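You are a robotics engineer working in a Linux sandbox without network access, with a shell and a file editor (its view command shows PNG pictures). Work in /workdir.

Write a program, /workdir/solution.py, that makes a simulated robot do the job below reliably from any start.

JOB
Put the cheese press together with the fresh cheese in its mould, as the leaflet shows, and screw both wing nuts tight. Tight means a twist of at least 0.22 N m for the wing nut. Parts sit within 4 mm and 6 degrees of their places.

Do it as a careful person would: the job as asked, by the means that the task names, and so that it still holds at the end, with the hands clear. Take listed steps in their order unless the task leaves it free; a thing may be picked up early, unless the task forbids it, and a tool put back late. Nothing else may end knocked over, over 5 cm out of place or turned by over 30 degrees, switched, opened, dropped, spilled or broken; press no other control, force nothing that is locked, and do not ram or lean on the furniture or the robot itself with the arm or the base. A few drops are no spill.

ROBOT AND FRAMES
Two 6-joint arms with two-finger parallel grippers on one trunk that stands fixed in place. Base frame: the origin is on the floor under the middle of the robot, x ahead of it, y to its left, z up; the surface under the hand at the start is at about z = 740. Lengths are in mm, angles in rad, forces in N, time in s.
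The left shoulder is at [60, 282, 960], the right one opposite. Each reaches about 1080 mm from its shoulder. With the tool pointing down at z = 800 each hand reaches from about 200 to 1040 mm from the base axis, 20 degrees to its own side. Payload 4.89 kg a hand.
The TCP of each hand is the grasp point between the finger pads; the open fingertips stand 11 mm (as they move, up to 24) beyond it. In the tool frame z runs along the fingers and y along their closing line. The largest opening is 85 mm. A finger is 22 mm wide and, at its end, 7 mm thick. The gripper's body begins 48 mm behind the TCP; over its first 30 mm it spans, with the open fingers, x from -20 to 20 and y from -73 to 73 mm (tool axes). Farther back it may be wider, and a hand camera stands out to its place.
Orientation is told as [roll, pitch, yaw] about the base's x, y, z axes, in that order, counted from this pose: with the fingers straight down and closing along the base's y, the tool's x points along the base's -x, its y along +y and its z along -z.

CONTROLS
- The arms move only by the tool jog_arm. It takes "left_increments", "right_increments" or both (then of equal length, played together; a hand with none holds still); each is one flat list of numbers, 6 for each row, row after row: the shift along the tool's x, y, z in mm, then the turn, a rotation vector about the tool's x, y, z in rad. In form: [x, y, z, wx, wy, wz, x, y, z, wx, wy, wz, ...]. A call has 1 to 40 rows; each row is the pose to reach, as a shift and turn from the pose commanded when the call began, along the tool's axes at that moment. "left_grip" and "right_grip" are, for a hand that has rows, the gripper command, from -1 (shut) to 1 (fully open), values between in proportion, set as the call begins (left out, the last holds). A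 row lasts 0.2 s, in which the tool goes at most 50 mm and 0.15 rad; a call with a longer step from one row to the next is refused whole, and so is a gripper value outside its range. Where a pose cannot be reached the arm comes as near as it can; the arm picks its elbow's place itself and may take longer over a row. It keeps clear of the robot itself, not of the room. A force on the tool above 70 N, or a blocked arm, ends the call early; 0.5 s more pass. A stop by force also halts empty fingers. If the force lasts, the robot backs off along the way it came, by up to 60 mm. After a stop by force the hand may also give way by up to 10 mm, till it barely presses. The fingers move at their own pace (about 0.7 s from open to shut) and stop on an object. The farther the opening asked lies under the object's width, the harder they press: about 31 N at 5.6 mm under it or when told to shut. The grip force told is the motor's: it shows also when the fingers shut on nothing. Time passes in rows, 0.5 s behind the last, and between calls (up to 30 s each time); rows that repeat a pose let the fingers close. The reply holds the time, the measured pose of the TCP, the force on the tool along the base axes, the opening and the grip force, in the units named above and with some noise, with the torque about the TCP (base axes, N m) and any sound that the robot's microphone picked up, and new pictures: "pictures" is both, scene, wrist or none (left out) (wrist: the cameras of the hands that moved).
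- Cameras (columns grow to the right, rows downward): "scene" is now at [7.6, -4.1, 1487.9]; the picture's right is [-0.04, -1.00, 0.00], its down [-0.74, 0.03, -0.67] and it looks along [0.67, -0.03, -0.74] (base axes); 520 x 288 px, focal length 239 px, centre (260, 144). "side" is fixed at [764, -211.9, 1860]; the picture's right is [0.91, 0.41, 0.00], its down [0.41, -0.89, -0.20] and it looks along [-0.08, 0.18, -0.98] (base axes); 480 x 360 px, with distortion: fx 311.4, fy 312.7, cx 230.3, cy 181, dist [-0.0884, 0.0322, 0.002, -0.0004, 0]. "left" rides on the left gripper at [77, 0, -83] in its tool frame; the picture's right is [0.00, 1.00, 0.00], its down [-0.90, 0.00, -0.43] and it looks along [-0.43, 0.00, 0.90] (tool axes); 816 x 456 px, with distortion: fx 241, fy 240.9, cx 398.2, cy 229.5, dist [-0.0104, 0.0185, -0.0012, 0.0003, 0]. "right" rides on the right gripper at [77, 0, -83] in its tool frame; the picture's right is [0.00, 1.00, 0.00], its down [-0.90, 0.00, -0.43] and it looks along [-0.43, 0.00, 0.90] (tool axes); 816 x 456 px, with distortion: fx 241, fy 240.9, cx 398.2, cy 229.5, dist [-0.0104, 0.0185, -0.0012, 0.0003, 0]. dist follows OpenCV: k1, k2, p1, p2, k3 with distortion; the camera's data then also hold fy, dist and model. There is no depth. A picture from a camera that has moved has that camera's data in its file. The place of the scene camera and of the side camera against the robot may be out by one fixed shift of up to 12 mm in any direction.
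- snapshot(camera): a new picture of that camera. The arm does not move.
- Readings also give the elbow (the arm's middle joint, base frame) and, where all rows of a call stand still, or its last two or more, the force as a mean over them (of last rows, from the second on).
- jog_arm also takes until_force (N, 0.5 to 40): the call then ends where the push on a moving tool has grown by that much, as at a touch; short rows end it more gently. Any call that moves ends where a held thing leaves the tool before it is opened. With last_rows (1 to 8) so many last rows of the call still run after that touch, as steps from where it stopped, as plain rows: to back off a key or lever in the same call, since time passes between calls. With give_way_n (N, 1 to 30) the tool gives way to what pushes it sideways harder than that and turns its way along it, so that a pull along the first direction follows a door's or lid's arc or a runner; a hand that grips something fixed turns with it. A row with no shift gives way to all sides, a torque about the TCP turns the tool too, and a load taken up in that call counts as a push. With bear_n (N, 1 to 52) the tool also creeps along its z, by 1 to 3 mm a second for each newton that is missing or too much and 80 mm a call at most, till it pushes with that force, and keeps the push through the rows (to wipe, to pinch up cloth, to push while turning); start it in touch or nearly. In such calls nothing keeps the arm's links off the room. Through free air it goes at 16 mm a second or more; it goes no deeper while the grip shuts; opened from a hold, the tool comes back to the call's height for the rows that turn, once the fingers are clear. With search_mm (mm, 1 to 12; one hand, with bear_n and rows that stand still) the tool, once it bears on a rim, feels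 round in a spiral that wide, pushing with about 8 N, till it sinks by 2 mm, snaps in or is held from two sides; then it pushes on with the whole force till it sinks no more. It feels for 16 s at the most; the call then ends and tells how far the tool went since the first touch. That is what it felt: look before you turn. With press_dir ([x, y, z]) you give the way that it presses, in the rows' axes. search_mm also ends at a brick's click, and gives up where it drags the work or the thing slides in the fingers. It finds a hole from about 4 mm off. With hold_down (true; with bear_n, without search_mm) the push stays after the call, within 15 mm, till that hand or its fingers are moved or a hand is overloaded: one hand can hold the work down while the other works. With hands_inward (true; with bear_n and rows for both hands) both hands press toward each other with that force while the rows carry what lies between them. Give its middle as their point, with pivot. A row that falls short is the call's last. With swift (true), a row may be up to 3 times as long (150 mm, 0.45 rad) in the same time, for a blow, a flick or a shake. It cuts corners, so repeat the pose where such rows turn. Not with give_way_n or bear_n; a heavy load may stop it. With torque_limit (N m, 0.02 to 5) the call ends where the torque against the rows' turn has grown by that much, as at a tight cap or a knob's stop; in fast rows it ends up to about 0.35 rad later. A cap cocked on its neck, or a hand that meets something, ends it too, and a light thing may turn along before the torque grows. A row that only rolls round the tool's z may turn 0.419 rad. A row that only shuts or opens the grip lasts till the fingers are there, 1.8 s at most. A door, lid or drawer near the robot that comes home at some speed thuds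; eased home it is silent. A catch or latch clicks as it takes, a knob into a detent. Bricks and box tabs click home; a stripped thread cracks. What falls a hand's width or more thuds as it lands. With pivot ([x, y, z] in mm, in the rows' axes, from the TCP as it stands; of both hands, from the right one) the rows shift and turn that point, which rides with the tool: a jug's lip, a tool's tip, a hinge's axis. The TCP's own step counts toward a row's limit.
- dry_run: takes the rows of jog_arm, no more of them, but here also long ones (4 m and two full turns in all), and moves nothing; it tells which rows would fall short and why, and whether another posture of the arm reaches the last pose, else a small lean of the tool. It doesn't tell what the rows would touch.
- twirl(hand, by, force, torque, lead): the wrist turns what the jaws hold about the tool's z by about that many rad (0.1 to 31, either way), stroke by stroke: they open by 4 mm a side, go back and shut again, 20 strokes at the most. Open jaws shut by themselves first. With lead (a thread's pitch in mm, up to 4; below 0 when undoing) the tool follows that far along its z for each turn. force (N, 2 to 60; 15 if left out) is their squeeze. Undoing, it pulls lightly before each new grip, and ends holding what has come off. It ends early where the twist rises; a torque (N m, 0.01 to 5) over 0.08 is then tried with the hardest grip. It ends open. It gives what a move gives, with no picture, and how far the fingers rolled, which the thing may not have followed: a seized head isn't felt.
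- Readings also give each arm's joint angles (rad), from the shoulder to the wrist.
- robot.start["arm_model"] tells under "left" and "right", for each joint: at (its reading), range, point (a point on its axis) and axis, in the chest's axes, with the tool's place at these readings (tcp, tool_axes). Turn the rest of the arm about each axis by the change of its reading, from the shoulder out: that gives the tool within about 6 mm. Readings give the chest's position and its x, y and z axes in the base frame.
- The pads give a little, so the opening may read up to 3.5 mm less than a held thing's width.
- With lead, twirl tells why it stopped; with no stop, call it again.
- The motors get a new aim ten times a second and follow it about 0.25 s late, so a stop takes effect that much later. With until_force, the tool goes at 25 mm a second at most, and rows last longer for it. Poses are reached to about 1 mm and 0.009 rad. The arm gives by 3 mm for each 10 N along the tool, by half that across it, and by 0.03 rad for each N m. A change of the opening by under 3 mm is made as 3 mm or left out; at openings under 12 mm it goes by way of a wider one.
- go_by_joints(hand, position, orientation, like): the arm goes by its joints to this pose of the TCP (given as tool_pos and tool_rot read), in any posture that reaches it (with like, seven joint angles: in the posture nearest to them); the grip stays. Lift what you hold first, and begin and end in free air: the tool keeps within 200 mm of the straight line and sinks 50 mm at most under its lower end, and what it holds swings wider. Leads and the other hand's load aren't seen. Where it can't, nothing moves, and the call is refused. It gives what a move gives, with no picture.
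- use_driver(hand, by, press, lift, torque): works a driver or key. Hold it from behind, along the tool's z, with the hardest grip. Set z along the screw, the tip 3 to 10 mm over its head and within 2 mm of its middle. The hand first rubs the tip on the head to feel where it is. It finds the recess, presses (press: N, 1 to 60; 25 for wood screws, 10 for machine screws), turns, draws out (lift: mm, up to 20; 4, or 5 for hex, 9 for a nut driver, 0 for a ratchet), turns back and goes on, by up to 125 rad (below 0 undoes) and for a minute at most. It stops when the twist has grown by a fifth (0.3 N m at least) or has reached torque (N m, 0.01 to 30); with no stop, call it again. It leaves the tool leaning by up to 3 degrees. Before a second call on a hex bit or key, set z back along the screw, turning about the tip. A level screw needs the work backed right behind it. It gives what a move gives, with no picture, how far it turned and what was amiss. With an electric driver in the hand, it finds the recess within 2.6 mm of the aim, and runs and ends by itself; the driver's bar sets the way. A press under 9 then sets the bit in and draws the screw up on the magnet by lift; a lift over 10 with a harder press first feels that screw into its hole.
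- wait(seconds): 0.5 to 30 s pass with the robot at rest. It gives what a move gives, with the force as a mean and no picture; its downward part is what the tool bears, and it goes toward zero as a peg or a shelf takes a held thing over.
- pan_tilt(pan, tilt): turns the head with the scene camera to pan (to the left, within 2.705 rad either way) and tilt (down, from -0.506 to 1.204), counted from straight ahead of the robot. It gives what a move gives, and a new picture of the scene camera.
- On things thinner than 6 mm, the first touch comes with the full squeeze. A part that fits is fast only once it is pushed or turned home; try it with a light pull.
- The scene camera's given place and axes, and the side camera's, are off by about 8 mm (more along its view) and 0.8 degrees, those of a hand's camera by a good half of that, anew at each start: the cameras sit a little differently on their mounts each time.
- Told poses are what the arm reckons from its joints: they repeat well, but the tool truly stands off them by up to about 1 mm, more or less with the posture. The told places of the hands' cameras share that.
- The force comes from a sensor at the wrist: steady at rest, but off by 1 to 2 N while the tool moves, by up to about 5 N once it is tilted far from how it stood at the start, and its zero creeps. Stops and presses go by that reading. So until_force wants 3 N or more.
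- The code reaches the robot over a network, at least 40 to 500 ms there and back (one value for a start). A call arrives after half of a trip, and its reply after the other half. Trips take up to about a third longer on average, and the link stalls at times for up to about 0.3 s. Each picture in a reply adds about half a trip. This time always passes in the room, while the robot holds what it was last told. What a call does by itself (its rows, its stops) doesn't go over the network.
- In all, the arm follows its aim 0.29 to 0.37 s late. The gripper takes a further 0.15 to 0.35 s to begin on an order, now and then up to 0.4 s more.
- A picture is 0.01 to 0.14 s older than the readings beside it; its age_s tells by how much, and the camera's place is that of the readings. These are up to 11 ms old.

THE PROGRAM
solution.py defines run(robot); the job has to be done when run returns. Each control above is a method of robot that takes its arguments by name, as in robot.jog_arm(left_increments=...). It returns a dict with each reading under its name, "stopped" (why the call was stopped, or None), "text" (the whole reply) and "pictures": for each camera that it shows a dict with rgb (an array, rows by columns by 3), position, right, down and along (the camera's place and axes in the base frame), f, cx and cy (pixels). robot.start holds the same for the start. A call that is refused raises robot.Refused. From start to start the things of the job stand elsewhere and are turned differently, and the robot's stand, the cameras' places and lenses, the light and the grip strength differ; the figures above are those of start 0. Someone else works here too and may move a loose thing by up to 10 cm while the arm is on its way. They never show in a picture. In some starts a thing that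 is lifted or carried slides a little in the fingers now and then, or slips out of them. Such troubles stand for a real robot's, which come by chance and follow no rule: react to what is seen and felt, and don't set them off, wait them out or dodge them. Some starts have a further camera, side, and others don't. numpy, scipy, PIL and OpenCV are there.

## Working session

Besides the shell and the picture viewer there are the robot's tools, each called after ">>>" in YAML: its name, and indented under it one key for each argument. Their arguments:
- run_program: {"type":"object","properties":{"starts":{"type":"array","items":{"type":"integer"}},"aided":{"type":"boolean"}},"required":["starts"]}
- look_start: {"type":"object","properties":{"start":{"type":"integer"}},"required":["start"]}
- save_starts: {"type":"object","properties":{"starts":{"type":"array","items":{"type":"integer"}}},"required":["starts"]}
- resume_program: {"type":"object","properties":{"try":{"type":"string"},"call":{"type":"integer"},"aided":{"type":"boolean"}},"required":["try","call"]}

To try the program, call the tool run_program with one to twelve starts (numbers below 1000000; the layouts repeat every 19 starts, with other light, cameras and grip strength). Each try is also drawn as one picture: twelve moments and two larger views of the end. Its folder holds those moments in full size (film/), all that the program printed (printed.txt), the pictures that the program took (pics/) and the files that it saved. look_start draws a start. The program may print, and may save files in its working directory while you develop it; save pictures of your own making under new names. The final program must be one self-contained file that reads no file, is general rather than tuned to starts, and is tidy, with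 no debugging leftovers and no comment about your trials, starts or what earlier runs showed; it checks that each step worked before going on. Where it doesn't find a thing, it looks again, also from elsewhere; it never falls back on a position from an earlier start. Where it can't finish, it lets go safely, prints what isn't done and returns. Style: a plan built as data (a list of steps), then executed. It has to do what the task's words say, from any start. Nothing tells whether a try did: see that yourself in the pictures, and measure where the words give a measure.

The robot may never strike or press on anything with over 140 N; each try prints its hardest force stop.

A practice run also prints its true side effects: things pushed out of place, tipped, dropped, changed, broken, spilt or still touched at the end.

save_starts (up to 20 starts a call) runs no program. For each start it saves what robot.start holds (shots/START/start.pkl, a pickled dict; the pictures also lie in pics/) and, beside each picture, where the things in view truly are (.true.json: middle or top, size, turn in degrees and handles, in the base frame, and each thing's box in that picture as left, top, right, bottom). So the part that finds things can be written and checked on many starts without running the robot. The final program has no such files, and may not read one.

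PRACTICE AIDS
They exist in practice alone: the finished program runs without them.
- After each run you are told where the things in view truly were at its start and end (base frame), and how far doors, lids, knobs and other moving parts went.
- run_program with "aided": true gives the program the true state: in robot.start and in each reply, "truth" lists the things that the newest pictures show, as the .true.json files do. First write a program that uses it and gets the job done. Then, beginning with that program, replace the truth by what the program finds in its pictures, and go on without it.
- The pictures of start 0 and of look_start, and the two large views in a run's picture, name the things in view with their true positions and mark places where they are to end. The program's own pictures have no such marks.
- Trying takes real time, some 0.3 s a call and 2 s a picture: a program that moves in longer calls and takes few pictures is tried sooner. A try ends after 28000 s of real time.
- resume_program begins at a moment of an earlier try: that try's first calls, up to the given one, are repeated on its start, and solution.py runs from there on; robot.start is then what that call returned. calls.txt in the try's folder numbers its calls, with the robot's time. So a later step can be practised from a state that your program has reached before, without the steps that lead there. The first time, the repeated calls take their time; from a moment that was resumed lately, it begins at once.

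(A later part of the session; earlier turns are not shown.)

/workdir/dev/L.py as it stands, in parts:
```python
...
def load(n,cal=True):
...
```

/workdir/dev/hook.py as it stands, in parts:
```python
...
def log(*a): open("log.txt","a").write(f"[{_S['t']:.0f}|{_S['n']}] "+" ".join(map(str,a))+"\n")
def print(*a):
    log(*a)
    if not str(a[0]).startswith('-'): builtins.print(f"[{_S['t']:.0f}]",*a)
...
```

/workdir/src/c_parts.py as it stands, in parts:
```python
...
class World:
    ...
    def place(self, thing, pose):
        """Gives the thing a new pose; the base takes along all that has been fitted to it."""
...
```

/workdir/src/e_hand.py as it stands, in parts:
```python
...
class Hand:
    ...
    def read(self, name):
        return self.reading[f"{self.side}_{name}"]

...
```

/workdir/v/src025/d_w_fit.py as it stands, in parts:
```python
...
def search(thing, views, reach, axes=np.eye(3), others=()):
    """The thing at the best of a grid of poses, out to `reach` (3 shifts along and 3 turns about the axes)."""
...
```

>>> run_program:
  starts: [106,127,109,110,111,112,113,114,115,117]
  aided: true

```text
start 106: the program ran to its end; ended at 1610 s after 703 calls; force stops 0; side effects: none; picture: runs/029_start106/film.png
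truly, at the start (base frame, mm): cheese press base middle [792.0, -2.0, 858.0], turned -73.0 degrees; whey tray middle [570.0, 204.0, 750.0], turned -171.0 degrees; mould strainer middle [860.0, 214.0, 749.0], turned -67.0 degrees; cheese mould middle [582.0, 373.0, 772.0], turned 113.0 degrees; fresh cheese middle [893.0, 337.0, 761.0], turned 137.0 degrees; press follower middle [765.0, 334.0, 757.0], turned -100.0 degrees; pusher block middle [595.0, 2.0, 763.0], turned -95.0 degrees; press bar middle [581.0, -415.0, 749.0], turned -84.0 degrees; spring spacer middle [539.0, -36.0, 747.0], turned -42.0 degrees; press spring middle [661.0, -242.0, 759.0], turned -8.0 degrees; brass collar middle [628.0, -164.0, 744.0], turned 101.0 degrees; spring spacer middle [574.0, -131.0, 747.0], turned -153.0 degrees; press spring middle [644.0, -72.0, 759.0], turned -79.0 degrees; brass collar middle [550.0, -223.0, 744.0], turned 124.0 degrees; wing nut middle [674.0, -500.0, 749.0], turned 37.0 degrees; wing nut middle [690.0, -329.0, 749.0], turned -50.0 degrees
truly, at the end (base frame, mm): cheese press base middle [793.0, -3.0, 858.0], turned -72.0 degrees; whey tray middle [793.0, -2.0, 781.0], turned -162.0 degrees; mould strainer middle [794.0, -2.0, 783.0], turned -53.0 degrees; cheese mould middle [794.0, -3.0, 811.0], turned 113.0 degrees; fresh cheese middle [792.0, -2.0, 800.0], turned 109.0 degrees; press follower middle [793.0, -4.0, 837.0], turned -98.0 degrees; pusher block middle [793.0, -3.0, 853.0], turned -95.0 degrees; press bar middle [793.0, -3.0, 885.0], turned -72.0 degrees; spring spacer middle [766.0, 79.0, 901.0], turned -57.0 degrees; press spring middle [764.0, 77.0, 927.0], turned -28.0 degrees; brass collar middle [820.0, -84.0, 950.0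], turned 102.0 degrees; spring spacer middle [819.0, -84.0, 902.0], turned -149.0 degrees; press spring middle [819.0, -85.0, 928.0], turned -76.0 degrees; brass collar middle [766.0, 78.0, 950.0], turned 100.0 degrees; wing nut middle [767.0, 78.0, 966.0], turned -137.0 degrees; wing nut middle [819.0, -84.0, 966.0], turned -15.0 degrees
[1610] The press is put together and both wing nuts are tight.

start 127: the program ran to its end; ended at 1714 s after 762 calls; force stops 0; side effects: none; picture: runs/029_start127/film.png
truly, at the start (base frame, mm): cheese press base middle [586.0, 59.0, 858.0], turned 22.0 degrees; whey tray middle [547.0, 250.0, 750.0], turned -89.0 degrees; mould strainer middle [505.0, 434.0, 749.0], turned 34.0 degrees; cheese mould middle [623.0, 401.0, 772.0], turned -93.0 degrees; fresh cheese middle [812.0, 285.0, 768.0], turned -77.0 degrees; press follower middle [754.0, 387.0, 757.0], turned -86.0 degrees; pusher block middle [617.0, -92.0, 763.0], turned 175.0 degrees; press bar middle [470.0, -201.0, 749.0], turned -91.0 degrees; spring spacer middle [590.0, -426.0, 747.0], turned -14.0 degrees; press spring middle [837.0, -48.0, 759.0], turned -67.0 degrees; brass collar middle [560.0, -88.0, 744.0], turned -154.0 degrees; spring spacer middle [646.0, -261.0, 747.0], turned 29.0 degrees; press spring middle [537.0, -265.0, 759.0], turned 136.0 degrees; brass collar middle [628.0, -165.0, 744.0], turned 109.0 degrees; wing nut middle [529.0, -325.0, 749.0], turned 21.0 degrees; wing nut middle [491.0, -464.0, 749.0], turned 61.0 degrees
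truly, at the end (base frame, mm): cheese press base middle [586.0, 57.0, 858.0], turned 21.0 degrees; whey tray middle [587.0, 56.0, 781.0], turned -69.0 degrees; mould strainer middle [585.0, 57.0, 783.0], turned 32.0 degrees; cheese mould middle [585.0, 56.0, 811.0], turned -94.0 degrees; fresh cheese middle [587.0, 57.0, 800.0], turned -118.0 degrees; press follower middle [585.0, 56.0, 838.0], turned -87.0 degrees; pusher block middle [585.0, 56.0, 854.0], turned 174.0 degrees; press bar middle [586.0, 57.0, 886.0], turned -159.0 degrees; spring spacer middle [665.0, 88.0, 902.0], turned 3.0 degrees; press spring middle [664.0, 87.0, 928.0], turned -32.0 degrees; brass collar middle [507.0, 27.0, 950.0], turned 164.0 degrees; spring spacer middle [507.0, 27.0, 901.0], turned 10.0 degrees; press spring middle [506.0, 25.0, 927.0], turned 103.0 degrees; brass collar middle [665.0, 88.0, 950.0], turned 111.0 degrees; wing nut middle [507.0, 26.0, 966.0], turned 136.0 degrees; wing nut middle [666.0, 88.0, 966.0], turned 150.0 degrees
[264]   trouble: the cheese is not to be seen in its seat
[827]   trouble: it has slipped out of the fingers
[1095]   trouble: it has slipped out of the fingers
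[1203]   trouble: it has slipped out of the fingers
[1714] The press is put together and both wing nuts are tight.

start 109: the program ran to its end; ended at 1575 s after 706 calls; force stops 0; side effects: none; picture: runs/029_start109/film.png
truly, at the start (base frame, mm): cheese press base middle [658.0, 27.0, 858.0], turned -87.0 degrees; whey tray middle [501.0, -17.0, 750.0], turned 95.0 degrees; mould strainer middle [503.0, 402.0, 749.0], turned -1.0 degrees; cheese mould middle [648.0, 388.0, 772.0], turned -84.0 degrees; fresh cheese middle [820.0, 294.0, 761.0], turned -142.0 degrees; press follower middle [755.0, 424.0, 757.0], turned -142.0 degrees; pusher block middle [506.0, 149.0, 763.0], turned 38.0 degrees; press bar middle [504.0, -204.0, 749.0], turned -92.0 degrees; spring spacer middle [592.0, -214.0, 747.0], turned -142.0 degrees; press spring middle [655.0, -122.0, 759.0], turned -46.0 degrees; brass collar middle [660.0, -293.0, 744.0], turned 78.0 degrees; spring spacer middle [773.0, -48.0, 747.0], turned 111.0 degrees; press spring middle [551.0, -406.0, 759.0], turned 30.0 degrees; brass collar middle [441.0, -213.0, 744.0], turned 74.0 degrees; wing nut middle [516.0, -466.0, 749.0], turned 84.0 degrees; wing nut middle [607.0, -377.0, 749.0], turned -95.0 degrees
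truly, at the end (base frame, mm): cheese press base middle [659.0, 25.0, 858.0], turned -89.0 degrees; whey tray middle [658.0, 24.0, 781.0], turned 91.0 degrees; mould strainer middle [657.0, 25.0, 783.0], turned -3.0 degrees; cheese mould middle [658.0, 24.0, 811.0], turned -81.0 degrees; fresh cheese middle [655.0, 23.0, 799.0], turned -147.0 degrees; press follower middle [658.0, 25.0, 837.0], turned -143.0 degrees; pusher block middle [658.0, 25.0, 853.0], turned 35.0 degrees; press bar middle [658.0, 24.0, 885.0], turned -89.0 degrees; spring spacer middle [657.0, 110.0, 901.0], turned -148.0 degrees; press spring middle [660.0, -60.0, 928.0], turned -48.0 degrees; brass collar middle [660.0, -60.0, 950.0], turned 73.0 degrees; spring spacer middle [660.0, -60.0, 902.0], turned 104.0 degrees; press spring middle [656.0, 107.0, 927.0], turned -130.0 degrees; brass collar middle [656.0, 110.0, 950.0], turned 37.0 degrees; wing nut middle [657.0, 110.0, 966.0], turned 150.0 degrees; wing nut middle [660.0, -60.0, 966.0], turned -46.0 degrees
[823]   trouble: it has slipped out of the fingers
[1575] The press is put together and both wing nuts are tight.

start 110: the program ran to its end; ended at 1577 s after 690 calls; force stops 0; side effects: none; picture: runs/029_start110/film.png
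truly, at the start (base frame, mm): cheese press base middle [678.0, 16.0, 858.0], turned -178.0 degrees; whey tray middle [540.0, 266.0, 750.0], turned 90.0 degrees; mould strainer middle [661.0, 375.0, 749.0], turned -104.0 degrees; cheese mould middle [518.0, 451.0, 772.0], turned -57.0 degrees; fresh cheese middle [797.0, 286.0, 761.0], turned 173.0 degrees; press follower middle [812.0, 161.0, 757.0], turned -155.0 degrees; pusher block middle [638.0, -133.0, 763.0], turned 166.0 degrees; press bar middle [488.0, -185.0, 749.0], turned 87.0 degrees; spring spacer middle [606.0, 164.0, 747.0], turned 22.0 degrees; press spring middle [540.0, -246.0, 759.0], turned -131.0 degrees; brass collar middle [517.0, -9.0, 744.0], turned -10.0 degrees; spring spacer middle [646.0, -258.0, 747.0], turned -104.0 degrees; press spring middle [625.0, -213.0, 759.0], turned -22.0 degrees; brass collar middle [489.0, -337.0, 744.0], turned -67.0 degrees; wing nut middle [565.0, -417.0, 749.0], turned 4.0 degrees; wing nut middle [558.0, -164.0, 749.0], turned 77.0 degrees
truly, at the end (base frame, mm): cheese press base middle [680.0, 16.0, 858.0], turned -178.0 degrees; whey tray middle [680.0, 15.0, 781.0], turned 92.0 degrees; mould strainer middle [680.0, 17.0, 783.0], turned -103.0 degrees; cheese mould middle [680.0, 16.0, 811.0], turned -55.0 degrees; fresh cheese middle [678.0, 18.0, 800.0], turned 171.0 degrees; press follower middle [680.0, 17.0, 837.0], turned -154.0 degrees; pusher block middle [680.0, 17.0, 853.0], turned 168.0 degrees; press bar middle [680.0, 16.0, 885.0], turned -178.0 degrees; spring spacer middle [595.0, 13.0, 902.0], turned 25.0 degrees; press spring middle [764.0, 21.0, 927.0], turned -143.0 degrees; brass collar middle [595.0, 13.0, 950.0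], turned -11.0 degrees; spring spacer middle [765.0, 19.0, 901.0], turned -107.0 degrees; press spring middle [594.0, 11.0, 928.0], turned -25.0 degrees; brass collar middle [766.0, 19.0, 950.0], turned 149.0 degrees; wing nut middle [765.0, 19.0, 966.0], turned -145.0 degrees; wing nut middle [595.0, 13.0, 966.0], turned -121.0 degrees
[1577] The press is put together and both wing nuts are tight.

start 111: the program ran to its end; ended at 1346 s after 636 calls; force stops 0; side effects: none; picture: runs/029_start111/film.png
truly, at the start (base frame, mm): cheese press base middle [770.0, 6.0, 858.0], turned -88.0 degrees; whey tray middle [595.0, 199.0, 750.0], turned 23.0 degrees; mould strainer middle [528.0, 375.0, 749.0], turned -92.0 degrees; cheese mould middle [631.0, 345.0, 772.0], turned 67.0 degrees; fresh cheese middle [815.0, 239.0, 771.0], turned 157.0 degrees; press follower middle [753.0, 375.0, 757.0], turned -24.0 degrees; pusher block middle [517.0, -48.0, 763.0], turned 34.0 degrees; press bar middle [552.0, 52.0, 749.0], turned 20.0 degrees; spring spacer middle [490.0, -197.0, 747.0], turned -144.0 degrees; press spring middle [494.0, -332.0, 759.0], turned -67.0 degrees; brass collar middle [619.0, -304.0, 744.0], turned 10.0 degrees; spring spacer middle [552.0, -310.0, 747.0], turned -90.0 degrees; press spring middle [521.0, -497.0, 759.0], turned -114.0 degrees; brass collar middle [494.0, -376.0, 744.0], turned -169.0 degrees; wing nut middle [623.0, -430.0, 749.0], turned -145.0 degrees; wing nut middle [557.0, -231.0, 749.0], turned -14.0 degrees
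truly, at the end (base frame, mm): cheese press base middle [771.0, 5.0, 858.0], turned -89.0 degrees; whey tray middle [770.0, 6.0, 781.0], turned 1.0 degrees; mould strainer middle [770.0, 4.0, 783.0], turned -87.0 degrees; cheese mould middle [770.0, 3.0, 811.0], turned 52.0 degrees; fresh cheese middle [770.0, 6.0, 799.0], turned 157.0 degrees; press follower middle [771.0, 3.0, 837.0], turned -27.0 degrees; pusher block middle [771.0, 4.0, 853.0], turned 30.0 degrees; press bar middle [771.0, 5.0, 885.0], turned 91.0 degrees; spring spacer middle [772.0, -80.0, 902.0], turned -145.0 degrees; press spring middle [772.0, -82.0, 928.0], turned -73.0 degrees; brass collar middle [772.0, -80.0, 950.0], turned 6.0 degrees; spring spacer middle [769.0, 91.0, 901.0], turned -103.0 degrees; press spring middle [770.0, 91.0, 927.0], turned -63.0 degrees; brass collar middle [769.0, 90.0, 950.0], turned 157.0 degrees; wing nut middle [769.0, 90.0, 966.0], turned 172.0 degrees; wing nut middle [773.0, -80.0, 966.0], turned -32.0 degrees
[1346] The press is put together and both wing nuts are tight.

start 112: the program ran to its end; ended at 1731 s after 699 calls; force stops 0; side effects: none; picture: runs/029_start112/film.png
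truly, at the start (base frame, mm): cheese press base middle [650.0, 35.0, 858.0], turned -90.0 degrees; whey tray middle [495.0, 112.0, 750.0], turned 97.0 degrees; mould strainer middle [534.0, 431.0, 749.0], turned -26.0 degrees; cheese mould middle [656.0, 427.0, 772.0], turned 121.0 degrees; fresh cheese middle [564.0, 272.0, 761.0], turned 146.0 degrees; press follower middle [869.0, 345.0, 757.0], turned 26.0 degrees; pusher block middle [605.0, 190.0, 763.0], turned -176.0 degrees; press bar middle [481.0, -205.0, 749.0], turned 93.0 degrees; spring spacer middle [832.0, -53.0, 747.0], turned 171.0 degrees; press spring middle [806.0, 24.0, 759.0], turned 51.0 degrees; brass collar middle [558.0, -217.0, 744.0], turned -67.0 degrees; spring spacer middle [547.0, -110.0, 747.0], turned -93.0 degrees; press spring middle [479.0, -12.0, 759.0], turned 57.0 degrees; brass collar middle [499.0, -429.0, 744.0], turned -34.0 degrees; wing nut middle [552.0, -479.0, 749.0], turned 168.0 degrees; wing nut middle [586.0, -395.0, 749.0], turned -116.0 degrees
truly, at the end (base frame, mm): cheese press base middle [651.0, 35.0, 858.0], turned -91.0 degrees; whey tray middle [650.0, 34.0, 781.0], turned 89.0 degrees; mould strainer middle [651.0, 34.0, 783.0], turned -27.0 degrees; cheese mould middle [651.0, 33.0, 811.0], turned 120.0 degrees; fresh cheese middle [651.0, 35.0, 800.0], turned 128.0 degrees; press follower middle [651.0, 33.0, 838.0], turned 25.0 degrees; pusher block middle [651.0, 34.0, 854.0], turned 150.0 degrees; press bar middle [651.0, 34.0, 886.0], turned 89.0 degrees; spring spacer middle [653.0, 120.0, 901.0], turned 169.0 degrees; press spring middle [648.0, -49.0, 928.0], turned 19.0 degrees; brass collar middle [650.0, -50.0, 950.0], turned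 -72.0 degrees; spring spacer middle [649.0, -50.0, 902.0], turned -89.0 degrees; press spring middle [652.0, 118.0, 927.0], turned 41.0 degrees; brass collar middle [652.0, 120.0, 950.0], turned -9.0 degrees; wing nut middle [652.0, 120.0, 966.0], turned -50.0 degrees; wing nut middle [649.0, -50.0, 966.0], turned -45.0 degrees
[946]   trouble: it has slipped out of the fingers
[1731] The press is put together and both wing nuts are tight.

start 113: the program ran to its end; ended at 1451 s after 677 calls; force stops 0; side effects: none; picture: runs/029_start113/film.png
truly, at the start (base frame, mm): cheese press base middle [597.0, 25.0, 858.0], turned -1.0 degrees; whey tray middle [498.0, 182.0, 750.0], turned 94.0 degrees; mould strainer middle [528.0, 345.0, 749.0], turned -150.0 degrees; cheese mould middle [715.0, 417.0, 772.0], turned 128.0 degrees; fresh cheese middle [818.0, 160.0, 761.0], turned -139.0 degrees; press follower middle [828.0, 258.0, 757.0], turned -66.0 degrees; pusher block middle [836.0, 54.0, 763.0], turned -140.0 degrees; press bar middle [481.0, -189.0, 749.0], turned 79.0 degrees; spring spacer middle [450.0, 25.0, 747.0], turned -108.0 degrees; press spring middle [577.0, -245.0, 759.0], turned 66.0 degrees; brass collar middle [623.0, -348.0, 744.0], turned -152.0 degrees; spring spacer middle [836.0, -45.0, 747.0], turned 150.0 degrees; press spring middle [597.0, -88.0, 759.0], turned 7.0 degrees; brass collar middle [561.0, -333.0, 744.0], turned 125.0 degrees; wing nut middle [589.0, -469.0, 749.0], turned -17.0 degrees; wing nut middle [495.0, -338.0, 749.0], turned 1.0 degrees
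truly, at the end (base frame, mm): cheese press base middle [596.0, 25.0, 858.0], turned -2.0 degrees; whey tray middle [597.0, 25.0, 781.0], turned 88.0 degrees; mould strainer middle [597.0, 25.0, 783.0], turned -151.0 degrees; cheese mould middle [597.0, 24.0, 811.0], turned 112.0 degrees; fresh cheese middle [595.0, 26.0, 800.0], turned -139.0 degrees; press follower middle [597.0, 25.0, 838.0], turned -66.0 degrees; pusher block middle [596.0, 25.0, 854.0], turned 176.0 degrees; press bar middle [596.0, 24.0, 885.0], turned -2.0 degrees; spring spacer middle [511.0, 28.0, 901.0], turned -111.0 degrees; press spring middle [509.0, 27.0, 927.0], turned 49.0 degrees; brass collar middle [679.0, 21.0, 950.0], turned -158.0 degrees; spring spacer middle [681.0, 22.0, 902.0], turned 144.0 degrees; press spring middle [680.0, 21.0, 927.0], turned 3.0 degrees; brass collar middle [511.0, 28.0, 950.0], turned 94.0 degrees; wing nut middle [511.0, 28.0, 966.0], turned -93.0 degrees; wing nut middle [681.0, 21.0, 966.0], turned -45.0 degrees
[227]   trouble: the cheese is no longer where it was seen
[1451] The press is put together and both wing nuts are tight.

start 114: the program ran to its end; ended at 1545 s after 710 calls; force stops 0; side effects: none; picture: runs/029_start114/film.png
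truly, at the start (base frame, mm): cheese press base middle [656.0, 26.0, 858.0], turned -92.0 degrees; whey tray middle [510.0, 240.0, 750.0], turned 108.0 degrees; mould strainer middle [557.0, 424.0, 749.0], turned 1.0 degrees; cheese mould middle [779.0, 424.0, 772.0], turned -50.0 degrees; fresh cheese middle [634.0, 234.0, 768.0], turned 109.0 degrees; press follower middle [821.0, 142.0, 757.0], turned -160.0 degrees; pusher block middle [526.0, -291.0, 763.0], turned -12.0 degrees; press bar middle [506.0, -84.0, 749.0], turned 83.0 degrees; spring spacer middle [649.0, -256.0, 747.0], turned -176.0 degrees; press spring middle [602.0, -129.0, 759.0], turned -169.0 degrees; brass collar middle [518.0, -394.0, 744.0], turned -38.0 degrees; spring spacer middle [605.0, -449.0, 747.0], turned 38.0 degrees; press spring middle [787.0, -9.0, 759.0], turned 156.0 degrees; brass collar middle [522.0, -466.0, 744.0], turned -50.0 degrees; wing nut middle [586.0, -186.0, 749.0], turned 87.0 degrees; wing nut middle [636.0, -323.0, 749.0], turned -37.0 degrees
truly, at the end (base frame, mm): cheese press base middle [654.0, 25.0, 858.0], turned -92.0 degrees; whey tray middle [655.0, 25.0, 781.0], turned 88.0 degrees; mould strainer middle [655.0, 24.0, 783.0], turned 2.0 degrees; cheese mould middle [655.0, 24.0, 811.0], turned -53.0 degrees; fresh cheese middle [654.0, 25.0, 800.0], turned 74.0 degrees; press follower middle [654.0, 24.0, 838.0], turned -158.0 degrees; pusher block middle [654.0, 25.0, 854.0], turned -11.0 degrees; press bar middle [654.0, 25.0, 886.0], turned 88.0 degrees; spring spacer middle [651.0, -59.0, 902.0], turned 169.0 degrees; press spring middle [651.0, -58.0, 928.0], turned 161.0 degrees; brass collar middle [651.0, -59.0, 950.0], turned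 -76.0 degrees; spring spacer middle [657.0, 110.0, 901.0], turned 86.0 degrees; press spring middle [657.0, 110.0, 927.0], turned 145.0 degrees; brass collar middle [656.0, 110.0, 950.0], turned 20.0 degrees; wing nut middle [652.0, -60.0, 966.0], turned 16.0 degrees; wing nut middle [657.0, 110.0, 966.0], turned 117.0 degrees
[1068]   trouble: it has slipped out of the fingers
[1545] The press is put together and both wing nuts are tight.

start 115: the program ran to its end; ended at 1446 s after 647 calls; force stops 0; side effects: none; picture: runs/029_start115/film.png
truly, at the start (base frame, mm): cheese press base middle [565.0, -25.0, 858.0], turned 93.0 degrees; whey tray middle [762.0, -98.0, 750.0], turned -121.0 degrees; mould strainer middle [566.0, 162.0, 749.0], turned -2.0 degrees; cheese mould middle [684.0, 314.0, 772.0], turned -100.0 degrees; fresh cheese middle [694.0, 38.0, 761.0], turned -96.0 degrees; press follower middle [812.0, 224.0, 757.0], turned -131.0 degrees; pusher block middle [644.0, -234.0, 763.0], turned -79.0 degrees; press bar middle [499.0, -308.0, 749.0], turned -89.0 degrees; spring spacer middle [568.0, -294.0, 747.0], turned 85.0 degrees; press spring middle [654.0, -516.0, 759.0], turned -128.0 degrees; brass collar middle [638.0, -376.0, 744.0], turned 143.0 degrees; spring spacer middle [644.0, -173.0, 747.0], turned 168.0 degrees; press spring middle [658.0, -577.0, 759.0], turned -30.0 degrees; brass collar middle [617.0, -462.0, 744.0], turned 101.0 degrees; wing nut middle [554.0, -486.0, 749.0], turned -46.0 degrees; wing nut middle [510.0, -566.0, 749.0], turned -165.0 degrees
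truly, at the end (base frame, mm): cheese press base middle [565.0, -23.0, 858.0], turned 94.0 degrees; whey tray middle [564.0, -23.0, 781.0], turned -86.0 degrees; mould strainer middle [564.0, -23.0, 783.0], turned -15.0 degrees; cheese mould middle [564.0, -24.0, 811.0], turned -114.0 degrees; fresh cheese middle [563.0, -24.0, 799.0], turned -64.0 degrees; press follower middle [563.0, -24.0, 837.0], turned -129.0 degrees; pusher block middle [563.0, -23.0, 853.0], turned -93.0 degrees; press bar middle [564.0, -23.0, 885.0], turned -87.0 degrees; spring spacer middle [559.0, 62.0, 901.0], turned 71.0 degrees; press spring middle [570.0, -109.0, 927.0], turned -128.0 degrees; brass collar middle [570.0, -108.0, 950.0], turned 140.0 degrees; spring spacer middle [570.0, -108.0, 901.0], turned 161.0 degrees; press spring middle [559.0, 61.0, 927.0], turned -54.0 degrees; brass collar middle [559.0, 62.0, 950.0], turned 72.0 degrees; wing nut middle [570.0, -108.0, 966.0], turned -58.0 degrees; wing nut middle [559.0, 62.0, 966.0], turned 176.0 degrees
[1446] The press is put together and both wing nuts are tight.

start 117: the program ran to its end; ended at 1482 s after 661 calls; force stops 0; side effects: none; picture: runs/029_start117/film.png
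truly, at the start (base frame, mm): cheese press base middle [651.0, 33.0, 858.0], turned -84.0 degrees; whey tray middle [556.0, 285.0, 750.0], turned 67.0 degrees; mould strainer middle [534.0, 438.0, 749.0], turned -177.0 degrees; cheese mould middle [834.0, 292.0, 772.0], turned -24.0 degrees; fresh cheese middle [804.0, -33.0, 761.0], turned -129.0 degrees; press follower middle [720.0, 389.0, 757.0], turned -16.0 degrees; pusher block middle [591.0, -242.0, 763.0], turned 70.0 degrees; press bar middle [496.0, -245.0, 749.0], turned -91.0 degrees; spring spacer middle [494.0, -427.0, 747.0], turned 19.0 degrees; press spring middle [567.0, -384.0, 759.0], turned 10.0 degrees; brass collar middle [489.0, -37.0, 744.0], turned -152.0 degrees; spring spacer middle [642.0, -312.0, 747.0], turned 152.0 degrees; press spring middle [568.0, -439.0, 759.0], turned 41.0 degrees; brass collar middle [571.0, -338.0, 744.0], turned 78.0 degrees; wing nut middle [578.0, -169.0, 749.0], turned 173.0 degrees; wing nut middle [647.0, -168.0, 749.0], turned -134.0 degrees
truly, at the end (base frame, mm): cheese press base middle [649.0, 33.0, 858.0], turned -85.0 degrees; whey tray middle [648.0, 33.0, 781.0], turned 6.0 degrees; mould strainer middle [649.0, 31.0, 783.0], turned -178.0 degrees; cheese mould middle [648.0, 31.0, 811.0], turned -69.0 degrees; fresh cheese middle [650.0, 29.0, 799.0], turned -112.0 degrees; press follower middle [648.0, 32.0, 837.0], turned -15.0 degrees; pusher block middle [648.0, 32.0, 853.0], turned 69.0 degrees; press bar middle [649.0, 32.0, 885.0], turned -85.0 degrees; spring spacer middle [641.0, 118.0, 901.0], turned 71.0 degrees; press spring middle [657.0, -51.0, 928.0], turned 9.0 degrees; brass collar middle [658.0, -52.0, 950.0],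 turned -156.0 degrees; spring spacer middle [657.0, -52.0, 902.0], turned 153.0 degrees; press spring middle [640.0, 119.0, 927.0], turned 66.0 degrees; brass collar middle [640.0, 118.0, 950.0], turned 53.0 degrees; wing nut middle [657.0, -52.0, 966.0], turned -150.0 degrees; wing nut middle [641.0, 117.0, 966.0], turned -134.0 degrees
[767]   trouble: the wing nut is no longer where it was seen
[1482] The press is put together and both wing nuts are tight.
```

```bash
cd /workdir; ls runs/029_start109; cat > dev/s21.py <<'E'
import pickle,sys,numpy as np
for name in sys.argv[1:]:
    D=pickle.load(open(f'/workdir/runs/{name}/looks.pkl','rb')); last=None; cur={}
    print(name)
    for l in D['looks']:
        for t in l['truth']: cur[t['name']]=np.array(t['centre'])
        b=cur.get('cheese press base')
        if b is None: continue
        row=tuple((k[-6:],tuple((cur[k]-b)[:2].astype(int).tolist())) for k in ('whey tray','mould strainer','cheese mould','fresh cheese','press follower') if k in cur and np.linalg.norm((cur[k]-b)[:2])<8 and cur[k][2]<845)
        if row!=last and len(row)>=3: print(' ',l['n'],' '.join(f'{k}{v}' for k,v in row)); last=row
E
python dev/s21.py 029_start109 029_start117 | awk 'NR<14 || NR%6==0' | head -40; grep -h "seated \(cheese\|mould\|strainer\)\|refit cheese\|gripped mould" runs/029_start1{09,17}/log.txt | cut -c1-150
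```

```text
calls.txt
film
film.png
log.txt
looks.pkl
pics
printed.txt
solution.py
029_start109
  117 y tray(-1, -1) rainer(0, 0)  mould(0, 0)
  143 y tray(-1, -1) rainer(0, 0)  mould(-1, 0) cheese(-4, -1)
  159 y tray(-1, -1) rainer(-1, 1)  mould(0, 1) cheese(-3, 0)
  176 y tray(-1, -1) rainer(-1, 1)  mould(0, 1) cheese(-3, -1)
  201 y tray(-1, -1) rainer(-1, 1)  mould(0, 1) cheese(-3, -1) llower(0, 1)
  251 y tray(-1, -1) rainer(-1, 0)  mould(0, 0) cheese(-3, -1) llower(0, 0)
  529 y tray(-1, -1) rainer(-1, 0)  mould(-1, 0) cheese(-3, -1) llower(0, 0)
  622 y tray(-1, -1) rainer(-1, 0)  mould(0, 0) cheese(-3, -1) llower(0, 0)
  656 y tray(-1, -1) rainer(-1, -1)  mould(-1, -1) cheese(-3, -2) llower(0, -1)
  684 y tray(-1, -1) rainer(-2, 0)  mould(-1, -1) cheese(-4, -2) llower(-1, 0)
029_start117
  103 y tray(-1, 0) rainer(-1, -1)  mould(-1, 0)
  285 y tray(-1, 0) rainer(0, -1)  mould(0, -1) cheese(1, -3) llower(-1, 0)
[175|79]   seated strainer off [-1.4 -2. ] z 35.2 
[194|94]   seated strainer off [-0.4  0.2] z 35.2 
[210|102]   gripped mould left w 68.0 f 27.2 at [648.  388.6 800.4   0.8   0. ] place [658.3  27.8 839.9   0.8   0. ] merit 3
[241|119]   seated mould off [-0.3  0.2] z 40.4 
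[250|124]   refit cheese shift [ 0.2  0.  -0.2] q [1.05, 1.04] err [-0.   1.2 -1.4] tilt 0.7/0
[286|145]   refit cheese shift [-4.3 -1.9 -0.3] q [0.64, 0.65] err [ 0.4  0.6 -1.5] tilt 0.0/0
[286|145]   seated cheese off [-4.1 -0.9] z 39.7 
[304|154]   gripped mould left w 67.2 f 26.4 at [657.2  28.8 840.3  -2.4   0. ] place [658.4  28.  839.9  -2.4   0. ] merit 3
[313|161]   refit cheese shift [-0.3  1.  -0.3] q [0.5] err [-1.3  0.5 -1.3] tilt 0.0/0
[315|163]   refit cheese shift [ 1.4  1.1 -0.9] q [0.45, 0.41, 0.61] err [ 0.3  0.7 -2. ] tilt 0.0/0
[315|163]   seated cheese off [-2.7  0.2] z 39.1 
[327|171]   gripped mould left w 67.2 f 25.2 at [657.9  29.3 840.3  -2.4   0. ] place [658.2  28.8 840.2  -2.4   0. ] merit 3
[336|178]   refit cheese shift [ 0.6  0.2 -0.7] q [0.46, 0.38] err [ 0.9  1.9 -1.6] tilt 0.0/0
[336|178]   seated cheese off [-2.1  0.4] z 39.3 
[171|79]   seated strainer off [-1.2 -0.6] z 35.3 
[185|87]   gripped mould left w 68.4 f 26.8 at [832.4 292.1 801.2   0.   -0.2] place [648.1  33.7 841.2  -0.8  -0.2] merit -4
[217|105]   seated mould off [-1.4  0.4] z 40.2 
[233|111]   refit cheese shift [ 0.2 -0.2  0.7] q [1.06, 1.01] err [-0.2 -0.1  0.3] tilt 2.4/0
[266|132]   refit cheese shift [ 0.6 -0.2 -0.1] q [0.47, 0.38] err [-2.8  3.6  0.9] tilt 0.0/0
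[266|132]   seated cheese off [-0.6  0.3] z 39.9 
```

```bash
cd /workdir && grep -h "seated cheese" -B2 runs/02[79]_*/log.txt | grep -v "^--" | awk '/refit press base/{b=$0} /refit cheese/{c=$0} /seated cheese/{sub(/.*err/,"",b); sub(/tilt.*/,"",b); sub(/.* q /,"",c); sub(/.*seated cheese/,""); print "base err" b " cheese q " c $0}' | cut -c1-170; echo; grep -h "search_mm" runs/029*/log.txt | wc -l; grep -h "search_mm" -B2 runs/029*/log.txt | grep "lower" | cut -c1-40 | paste - - | head -20
```

```text
base err [ 0.3  0.4 -0. ]  cheese q [0.61, 0.65] err [-0.1  0.2 -0.4] tilt 0.0/0 off [-1.4  2.8] z 39.6 
base err [ 0.1  0.4 -0.2]  cheese q [0.62, 0.7] err [-0.3  0.5 -0.9] tilt 0.0/0 off [-0.4  1.2] z 39.2 
base err [ 1.6 -0.4 -1.5]  cheese q [0.61, 0.61] err [ 1.6  0.1 -2.2] tilt 0.0/0 off [0.  1.5] z 39.3 
base err [ 1.8 -0.5  1.4]  cheese q [0.62, 0.62] err [ 1.7 -1.6  1.2] tilt 0.0/0 off [-4.1 -5.1] z 39.8 
base err [ 1.8 -0.5  1.3]  cheese q [0.6, 0.63] err [ 1.9 -0.6  1.2] tilt 0.0/0 off [-2.9 -3.1] z 39.9 
base err [ 1.9 -0.5  1.3]  cheese q [0.62, 0.63] err [ 2.1 -1.3  1.1] tilt 0.0/0 off [-0.8 -1.9] z 39.8 
base err [ 0.4 -0.2 -1.3]  cheese q [0.53, 0.52] err [ 0.2  0.1 -1.8] tilt 0.0/0 off [-6.3  0.3] z 39.5 
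base err [ 0.3  0.5 -1. ]  cheese q [0.61, 0.66] err [-0.4 -0.7 -1.3] tilt 0.0/0 off [-4.6 -0.2] z 39.7 
base err [-0.   0.5 -1. ]  cheese q [0.59, 0.67] err [-0.3 -1.  -1.7] tilt 0.0/0 off [-2.3  0.6] z 39.3 
base err [-1.5  0.6  1. ]  cheese q [0.49, 0.6] err [-2.   0.2  1.2] tilt 0.0/0 off [-3.5  3.6] z 40.2 
base err [-1.5  0.7  0.7]  cheese q [0.51, 0.57] err [-1.6  0.4  0.2] tilt 0.0/0 off [-3.1  2.7] z 39.5 
base err [-1.6  0.7  0.9]  cheese q [0.46, 0.36] err [-2.2 -1.2  1. ] tilt 0.0/0 off [-3.6  0.1] z 40.0 
base err [-1.5  0.7  0.9]  cheese q [0.55, 0.62] err [-1.1  0.3 -0.1] tilt 0.0/0 off [-2.6  1.6] z 39.0 
base err [-1.5  0.8  0.8]  cheese q [0.53, 0.45] err [-1.5 -0.5  0.7] tilt 0.0/0 off [-3.   0.7] z 39.9 
base err [ 0.5 -0.1 -1.6]  cheese q [0.56, 0.62] err [ 1.   0.1 -2. ] tilt 0.0/0 off [-2.5  2.2] z 39.6 
base err [ 0.5  1.5 -1.4]  cheese q [0.59, 0.6] err [-0.2  1.2 -1.6] tilt 0.0/0 off [-2.6  1.7] z 39.8 
base err [ 0.3  1.5 -1.2]  cheese q [0.64, 0.62] err [ 0.3  1.  -1.6] tilt 0.0/0 off [-2.   1.6] z 39.6 
base err [ 0.4  1.6 -1.2]  cheese q [0.61, 0.59] err [ 0.6  1.3 -1.7] tilt 0.0/0 off [-1.8  1.8] z 39.5 
base err [ 0.3  1.5 -1.2]  cheese q [0.58, 0.58] err [ 0.7  0.8 -1.6] tilt 0.0/0 off [-1.6  1.3] z 39.6 
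base err [ 0.1 -0.4 -2.4]  cheese q [0.58, 0.59] err [-0.4 -1.  -2.9] tilt 0.0/0 off [-1.5  2.4] z 39.5 
base err [ 0.2 -0.4 -2.3]  cheese q [0.6, 0.64] err [ 0.4 -0.4 -2.8] tilt 0.0/0 off [-0.8  1. ] z 39.5 
base err [ 0.3  0.3 -0.5]  cheese q [0.59, 0.42] err [ 1.3  0.8 -0.4] tilt 0.0/0 off [-3.  -0.4] z 40.1 
base err [-0.9  1.3  1. ]  cheese q [0.58, 0.67] err [-0.6 -0.3  0.7] tilt 0.0/0 off [-1.7 -1.6] z 39.8 
base err [-0.7 -0.  -0.2]  cheese q [0.65, 0.68] err [-1.3  0.2 -0.7] tilt 0.0/0 off [-5.6  0.2] z 39.5 
base err [-0.7 -0.2  0.3]  cheese q [0.65, 0.67] err [-0.4  0.4 -0. ] tilt 0.0/0 off [-3.6  0.6] z 39.7 
base err [0.6 0.8 0.6]  cheese q [0.63, 0.64] err [-0.1  0.3  0.1] tilt 0.0/0 off [-2.7 -0.5] z 39.5 
base err [0.5 0.9 0.5]  cheese q [0.62, 0.65] err [0.2 0.3 0. ] tilt 0.0/0 off [-1.3  0.4] z 39.5 
base err [ 0.5  0.6 -1.2]  cheese q [0.64, 0.65] err [ 0.4  0.6 -1.5] tilt 0.0/0 off [-4.1 -0.9] z 39.7 
base err [ 0.   0.5 -1.1]  cheese q [0.45, 0.41, 0.61] err [ 0.3  0.7 -2. ] tilt 0.0/0 off [-2.7  0.2] z 39.1 
base err [ 0.   0.5 -0.8]  cheese q [0.46, 0.38] err [ 0.9  1.9 -1.6] tilt 0.0/0 off [-2.1  0.4] z 39.3 
base err [ 0.7  0.8 -1.8]  cheese q [0.65, 0.6] err [ 0.   0.5 -2.1] tilt 0.0/0 off [-5.7  0.7] z 39.7 
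base err [ 0.8  0.6 -1.8]  cheese q [0.65, 0.56] err [ 0.3  0.6 -2.1] tilt 0.0/0 off [-2.6  0.9] z 39.8 
base err [ 1.   0.6 -1.7]  cheese q [0.64, 0.59] err [ 0.8  0.8 -1.9] tilt 0.0/0 off [-1.2  1.2] z 39.8 
base err [-0.4 -0.7 -0.4]  cheese q [0.54, 0.56] err [-1.4 -1.3 -0.7] tilt 0.0/0 off [-1.9  3.4] z 39.7 
base err [ 0.  -1.1 -0.6]  cheese q [0.64, 0.68] err [ 0.2 -1.1 -1.4] tilt 0.0/0 off [0.2 2. ] z 39.2 
base err [0.3 1.2 0.6]  cheese q [0.56, 0.65] err [-0.8  1.3  0.5] tilt 0.0/0 off [-1.1  3.1] z 39.9 
base err [-0.   0.8  1.8]  cheese q [0.53, 0.6] err [0.7 1.1 0.5] tilt 0.0/0 off [1.7 2.2] z 38.7 
base err [0.6 0.3 0.7]  cheese q [0.6, 0.68] err [0.7 0.6 0.3] tilt 0.0/0 off [0.1 1.3] z 39.7 
base err [-0.1  0.9 -2.2]  cheese q [0.57, 0.53] err [-0.5  0.6 -2.6] tilt 0.0/0 off [-2.4  1.6] z 39.6 
base err [-0.2  1.1 -2.2]  cheese q [0.62, 0.66] err [-0.9  0.7 -2.6] tilt 0.0/0 off [-1.7  0.6] z 39.5 
base err [ 0.2 -0.8 -0.3]  cheese q [0.72, 0.69] err [ 0.5 -0.8 -0.7] tilt 0.0/0 off [-1.7  5.1] z 39.6 
base err [ 0.  -0.6 -0.1]  cheese q [0.65, 0.7] err [ 0.1 -0.2 -0.7] tilt 0.0/0 off [-2.   1.4] z 39.4 
base err [0.9 1.  2.1]  cheese q [0.55, 0.63] err [1.6 1.  1.3] tilt 0.0/0 off [0.8 1. ] z 39.3 
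base err [-1.3  0.2 -0.5]  cheese q [0.61, 0.63] err [-2.  -0.6 -1. ] tilt 0.0/0 off [-1.7 -0.8] z 39.5 
base err [-1.2  0.3  0.9]  cheese q [0.47, 0.38] err [-2.8  3.6  0.9] tilt 0.0/0 off [-0.6  0.3] z 39.9 
base err [ 0.1  0.2 -1.7]  cheese q [0.55, 0.6] err [ 0.4  0.2 -2.1] tilt 0.0/0 off [ 3.3 -2.9] z 39.6 
base err [-0.1  0.5 -1.8]  cheese q [0.58, 0.61] err [-0.4  0.2 -2.3] tilt 0.0/0 off [ 1.7 -0.3] z 39.6 

10
[557|288]   lower short 59.2 F [ 0.6 -0.	[558|289]   lower short 57.8 F [ 0.5 -3.
[468|248]   lower short 97.6 F [-0.3  1.	[470|249]   lower short 96.4 F [ 0.2  1.
[904|466]   lower short 11.9 F [0.1 0.5 	[905|467]   lower short 11.9 F [0.3 0.5 
[1056|472]   lower short 12.4 F [1.9 1. 	[1057|473]   lower short 12.2 F [ 1.  -0
[571|300]   lower short 61.3 F [ 0.1 -0.	[573|301]   lower short 60.8 F [ 1.  -1.
[777|410]   lower short 27.4 F [ 0.4 -0.	[779|411]   lower short 27.0 F [-0.4 -0.
[904|472]   lower short 13.3 F [-0.3 -0.	[905|473]   lower short 13.3 F [-0.8  0.
[495|254]   lower short 60.5 F [ 1.  -0.	[498|255]   lower short 34.5 F [ 1.4 -0.
[561|292]   lower short 60.3 F [ 0.5 -0.	[564|293]   lower short 31.8 F [ 1.  -1.
[719|373]   lower short 26.9 F [ 0.5 -0.	[720|374]   lower short 26.6 F [ 0.4  0.
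```

```bash
cd /workdir && cat > dev/s22.py <<'E'
import pickle,sys,glob,re,numpy as np
np.set_printoptions(precision=1,suppress=True)
V=lambda s:np.array(s.split(),float)
for d in sorted(glob.glob('/workdir/runs/02[4579]_start*')):
    L=open(d+'/log.txt').read().split('\n'); i=next((i for i,l in enumerate(L) if 'seated cheese' in l),None)
    if i is None: continue
    pre=L[:i]; g=[l for l in pre if 'gripped cheese' in l][-1]; place=V(re.search(r'place \[(.*?)\]',g)[1]); w=re.search(r' w (\S+) f (\S+)',g).groups()
    h=[l for l in pre if 'held cheese' in l][-1]; he=V(re.search(r'err \[(.*?)\]',h)[1]); tl=re.search(r'tilt (\S+)',h)[1]; me=V(re.search(r'err \[(.*?)\]',[l for l in pre if 'refit mould' in l][-1])[1])
    n=int(re.search(r'\|(\d+)\]',L[i])[1]); D=pickle.load(open(d+'/looks.pkl','rb')); l=[l for l in D['looks'] if l['n']<=n][-1]; T={t['name']:np.array(t['centre']) for t in l['truth']}
    if 'fresh cheese' not in T: continue
    off=(T['fresh cheese']-T['cheese mould'])[:2]; c,s=np.cos(place[3]),np.sin(place[3]); R=np.array([[c,s],[-s,c]]); lo=[l for l in pre if 'lower short' in l][-1]
    print(d[-12:],g.split()[3],'yaw',place[3],'tilt',place[4],'w',w,tl,'aim',R@(me-he)[:2],'landed',R@off,'base axes',off,lo.split('short')[1][:5], 'stop' in lo)
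E
python dev/s22.py
```

```text
/024_start57 left yaw -2.4 tilt -0.2 w ('56.4', '1.4') 0.7/2 aim [-1.8  0.1] landed [ 2.2 -2. ] base axes [-3.  0.]  -0.0 False
/024_start58 right yaw 0.8 tilt 0.0 w ('56.4', '3.6') 1.3/0 aim [ 0.1 -0.4] landed [0.7 0.7] base axes [0. 1.]  -0.8 False
/024_start59 left yaw -2.1 tilt 0.0 w ('56.4', '3.5') 1.4/2 aim [-1.2  0.5] landed [ 1.5 -2.6] base axes [-3.  0.]  -0.5 False
/024_start60 right yaw -0.5 tilt 0.0 w ('56.0', '1.7') 1.2/0 aim [ 0.2 -0.2] landed [-1.8  1.3] base axes [-1.  2.]  -0.1 False
/024_start63 left yaw -0.8 tilt 0.0 w ('56.4', '3.1') 2.1/0 aim [-1.2  0.3] landed [0.7 2.1] base axes [2. 1.]  0.5  False
/025_start65 left yaw -0.5 tilt 0.0 w ('56.0', '2.0') 2.4/0 aim [-1.3 -0. ] landed [1.3 1.8] base axes [2. 1.]  0.0  False
/025_start71 left yaw 0.8 tilt 0.0 w ('56.0', '2.4') 2.1/0 aim [-1.1  0.5] landed [ 2.8 -0. ] base axes [2. 2.]  -0.6 False
/025_start78 left yaw -2.4 tilt -0.2 w ('56.1', '1.7') 0.4/2 aim [-1.4 -0.2] landed [ 1.5 -2.8] base axes [-3.  1.]  0.2  False
/025_start80 left yaw -1.6 tilt 0.0 w ('55.9', '1.5') 2.1/0 aim [-0.9 -0.2] landed [1.9 2.1] base axes [ 2. -2.]  0.8  False
/025_start82 left yaw -2.4 tilt 0.0 w ('56.0', '1.4') 2.9/0 aim [-1.6  0.1] landed [-0.7 -0.7] base axes [0. 1.]  0.3  False
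027_start100 left yaw -2.4 tilt 0.0 w ('56.6', '2.3') 0.8/0 aim [-0.5 -0.6] landed [-1.4 -1.5] base axes [0. 2.]  0.6  False
027_start101 left yaw -0.8 tilt 0.0 w ('56.4', '1.8') 1.2/1 aim [-0.6  0.2] landed [-0.7  0.7] base axes [0. 1.]  -0.2 False
027_start102 right yaw 0.5 tilt 0.0 w ('56.3', '3.3') 0.9/0 aim [-1.  -0.2] landed [-2.2  0.1] base axes [-2. -1.]  -0.3 False
027_start103 left yaw -0.5 tilt 0.0 w ('56.0', '1.5') 1.3/0 aim [0.  0.4] landed [-2.6 -1.4] base axes [-3.  0.]  0.0  False
027_start104 right yaw 1.6 tilt 0.0 w ('56.2', '1.8') 1.9/0 aim [-0.9  0.6] landed [3.1 1.9] base axes [-2.  3.]  0.2  False
027_start105 left yaw -1.0 tilt 0.0 w ('56.1', '1.6') 1.3/0 aim [-0.3 -0.8] landed [-1.4 -0.3] base axes [-1.  1.]  0.6  False
027_start107 left yaw -0.8 tilt 0.0 w ('55.6', '1.1') 1.0/0 aim [-0.8 -0.4] landed [-2.8  1.4] base axes [-1.  3.]  0.3  False
027_start116 left yaw -2.1 tilt 0.0 w ('56.4', '3.5') 1.2/2 aim [-1.   0.6] landed [ 2.4 -2.1] base axes [-3. -1.]  0.2  False
029_start106 left yaw -0.5 tilt -0.2 w ('56.5', '2.6') 1.2/0 aim [-0.6 -0.4] landed [-2.2 -0.1] base axes [-2.  1.]  0.3  False
029_start109 left yaw 0.8 tilt 0.0 w ('56.0', '2.2') 1.1/0 aim [0. 0.] landed [-2.8  1.5] base axes [-3. -1.]  0.8  False
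029_start110 left yaw -0.8 tilt 0.0 w ('56.1', '1.6') 1.0/0 aim [-1.1  0.1] landed [-2.8 -1.5] base axes [-3.  1.]  0.5  False
029_start111 left yaw 0.8 tilt 0.0 w ('56.3', '1.5') 1.5/0 aim [-0.9 -0.1] landed [2.2 2.1] base axes [0. 3.]  -0.2 False
029_start112 left yaw 0.8 tilt 0.0 w ('56.4', '3.0') 2.4/0 aim [-0.8  0.6] landed [2.1 0.7] base axes [1. 2.]  0.5  False
029_start113 left yaw -1.0 tilt 0.0 w ('55.7', '1.5') 0.9/0 aim [-0.5 -0.6] landed [-2.5 -2. ] base axes [-3.  1.]  0.1  False
029_start114 left yaw -2.4 tilt -0.2 w ('56.4', '3.3') 0.8/2 aim [-0.4  0.5] landed [-1.3 -2.9] base axes [-1.  3.]  0.1  False
029_start115 right yaw 0.8 tilt 0.0 w ('56.3', '3.0') 0.9/0 aim [-0.6  0.7] landed [-0.7  0.7] base axes [-1.  0.]  0.3  False
029_start117 right yaw -0.5 tilt 0.0 w ('55.9', '2.1') 2.4/0 aim [-1.  -0.8] landed [ 2.7 -0.8] base axes [ 2. -2.]  -0.0 False
029_start127 left yaw -1.0 tilt -0.3 w ('55.2', '2.7') 0.4/2 aim [-2.1 -0.3] landed [1.1 1.7] base axes [2. 0.]  0.8  False
```

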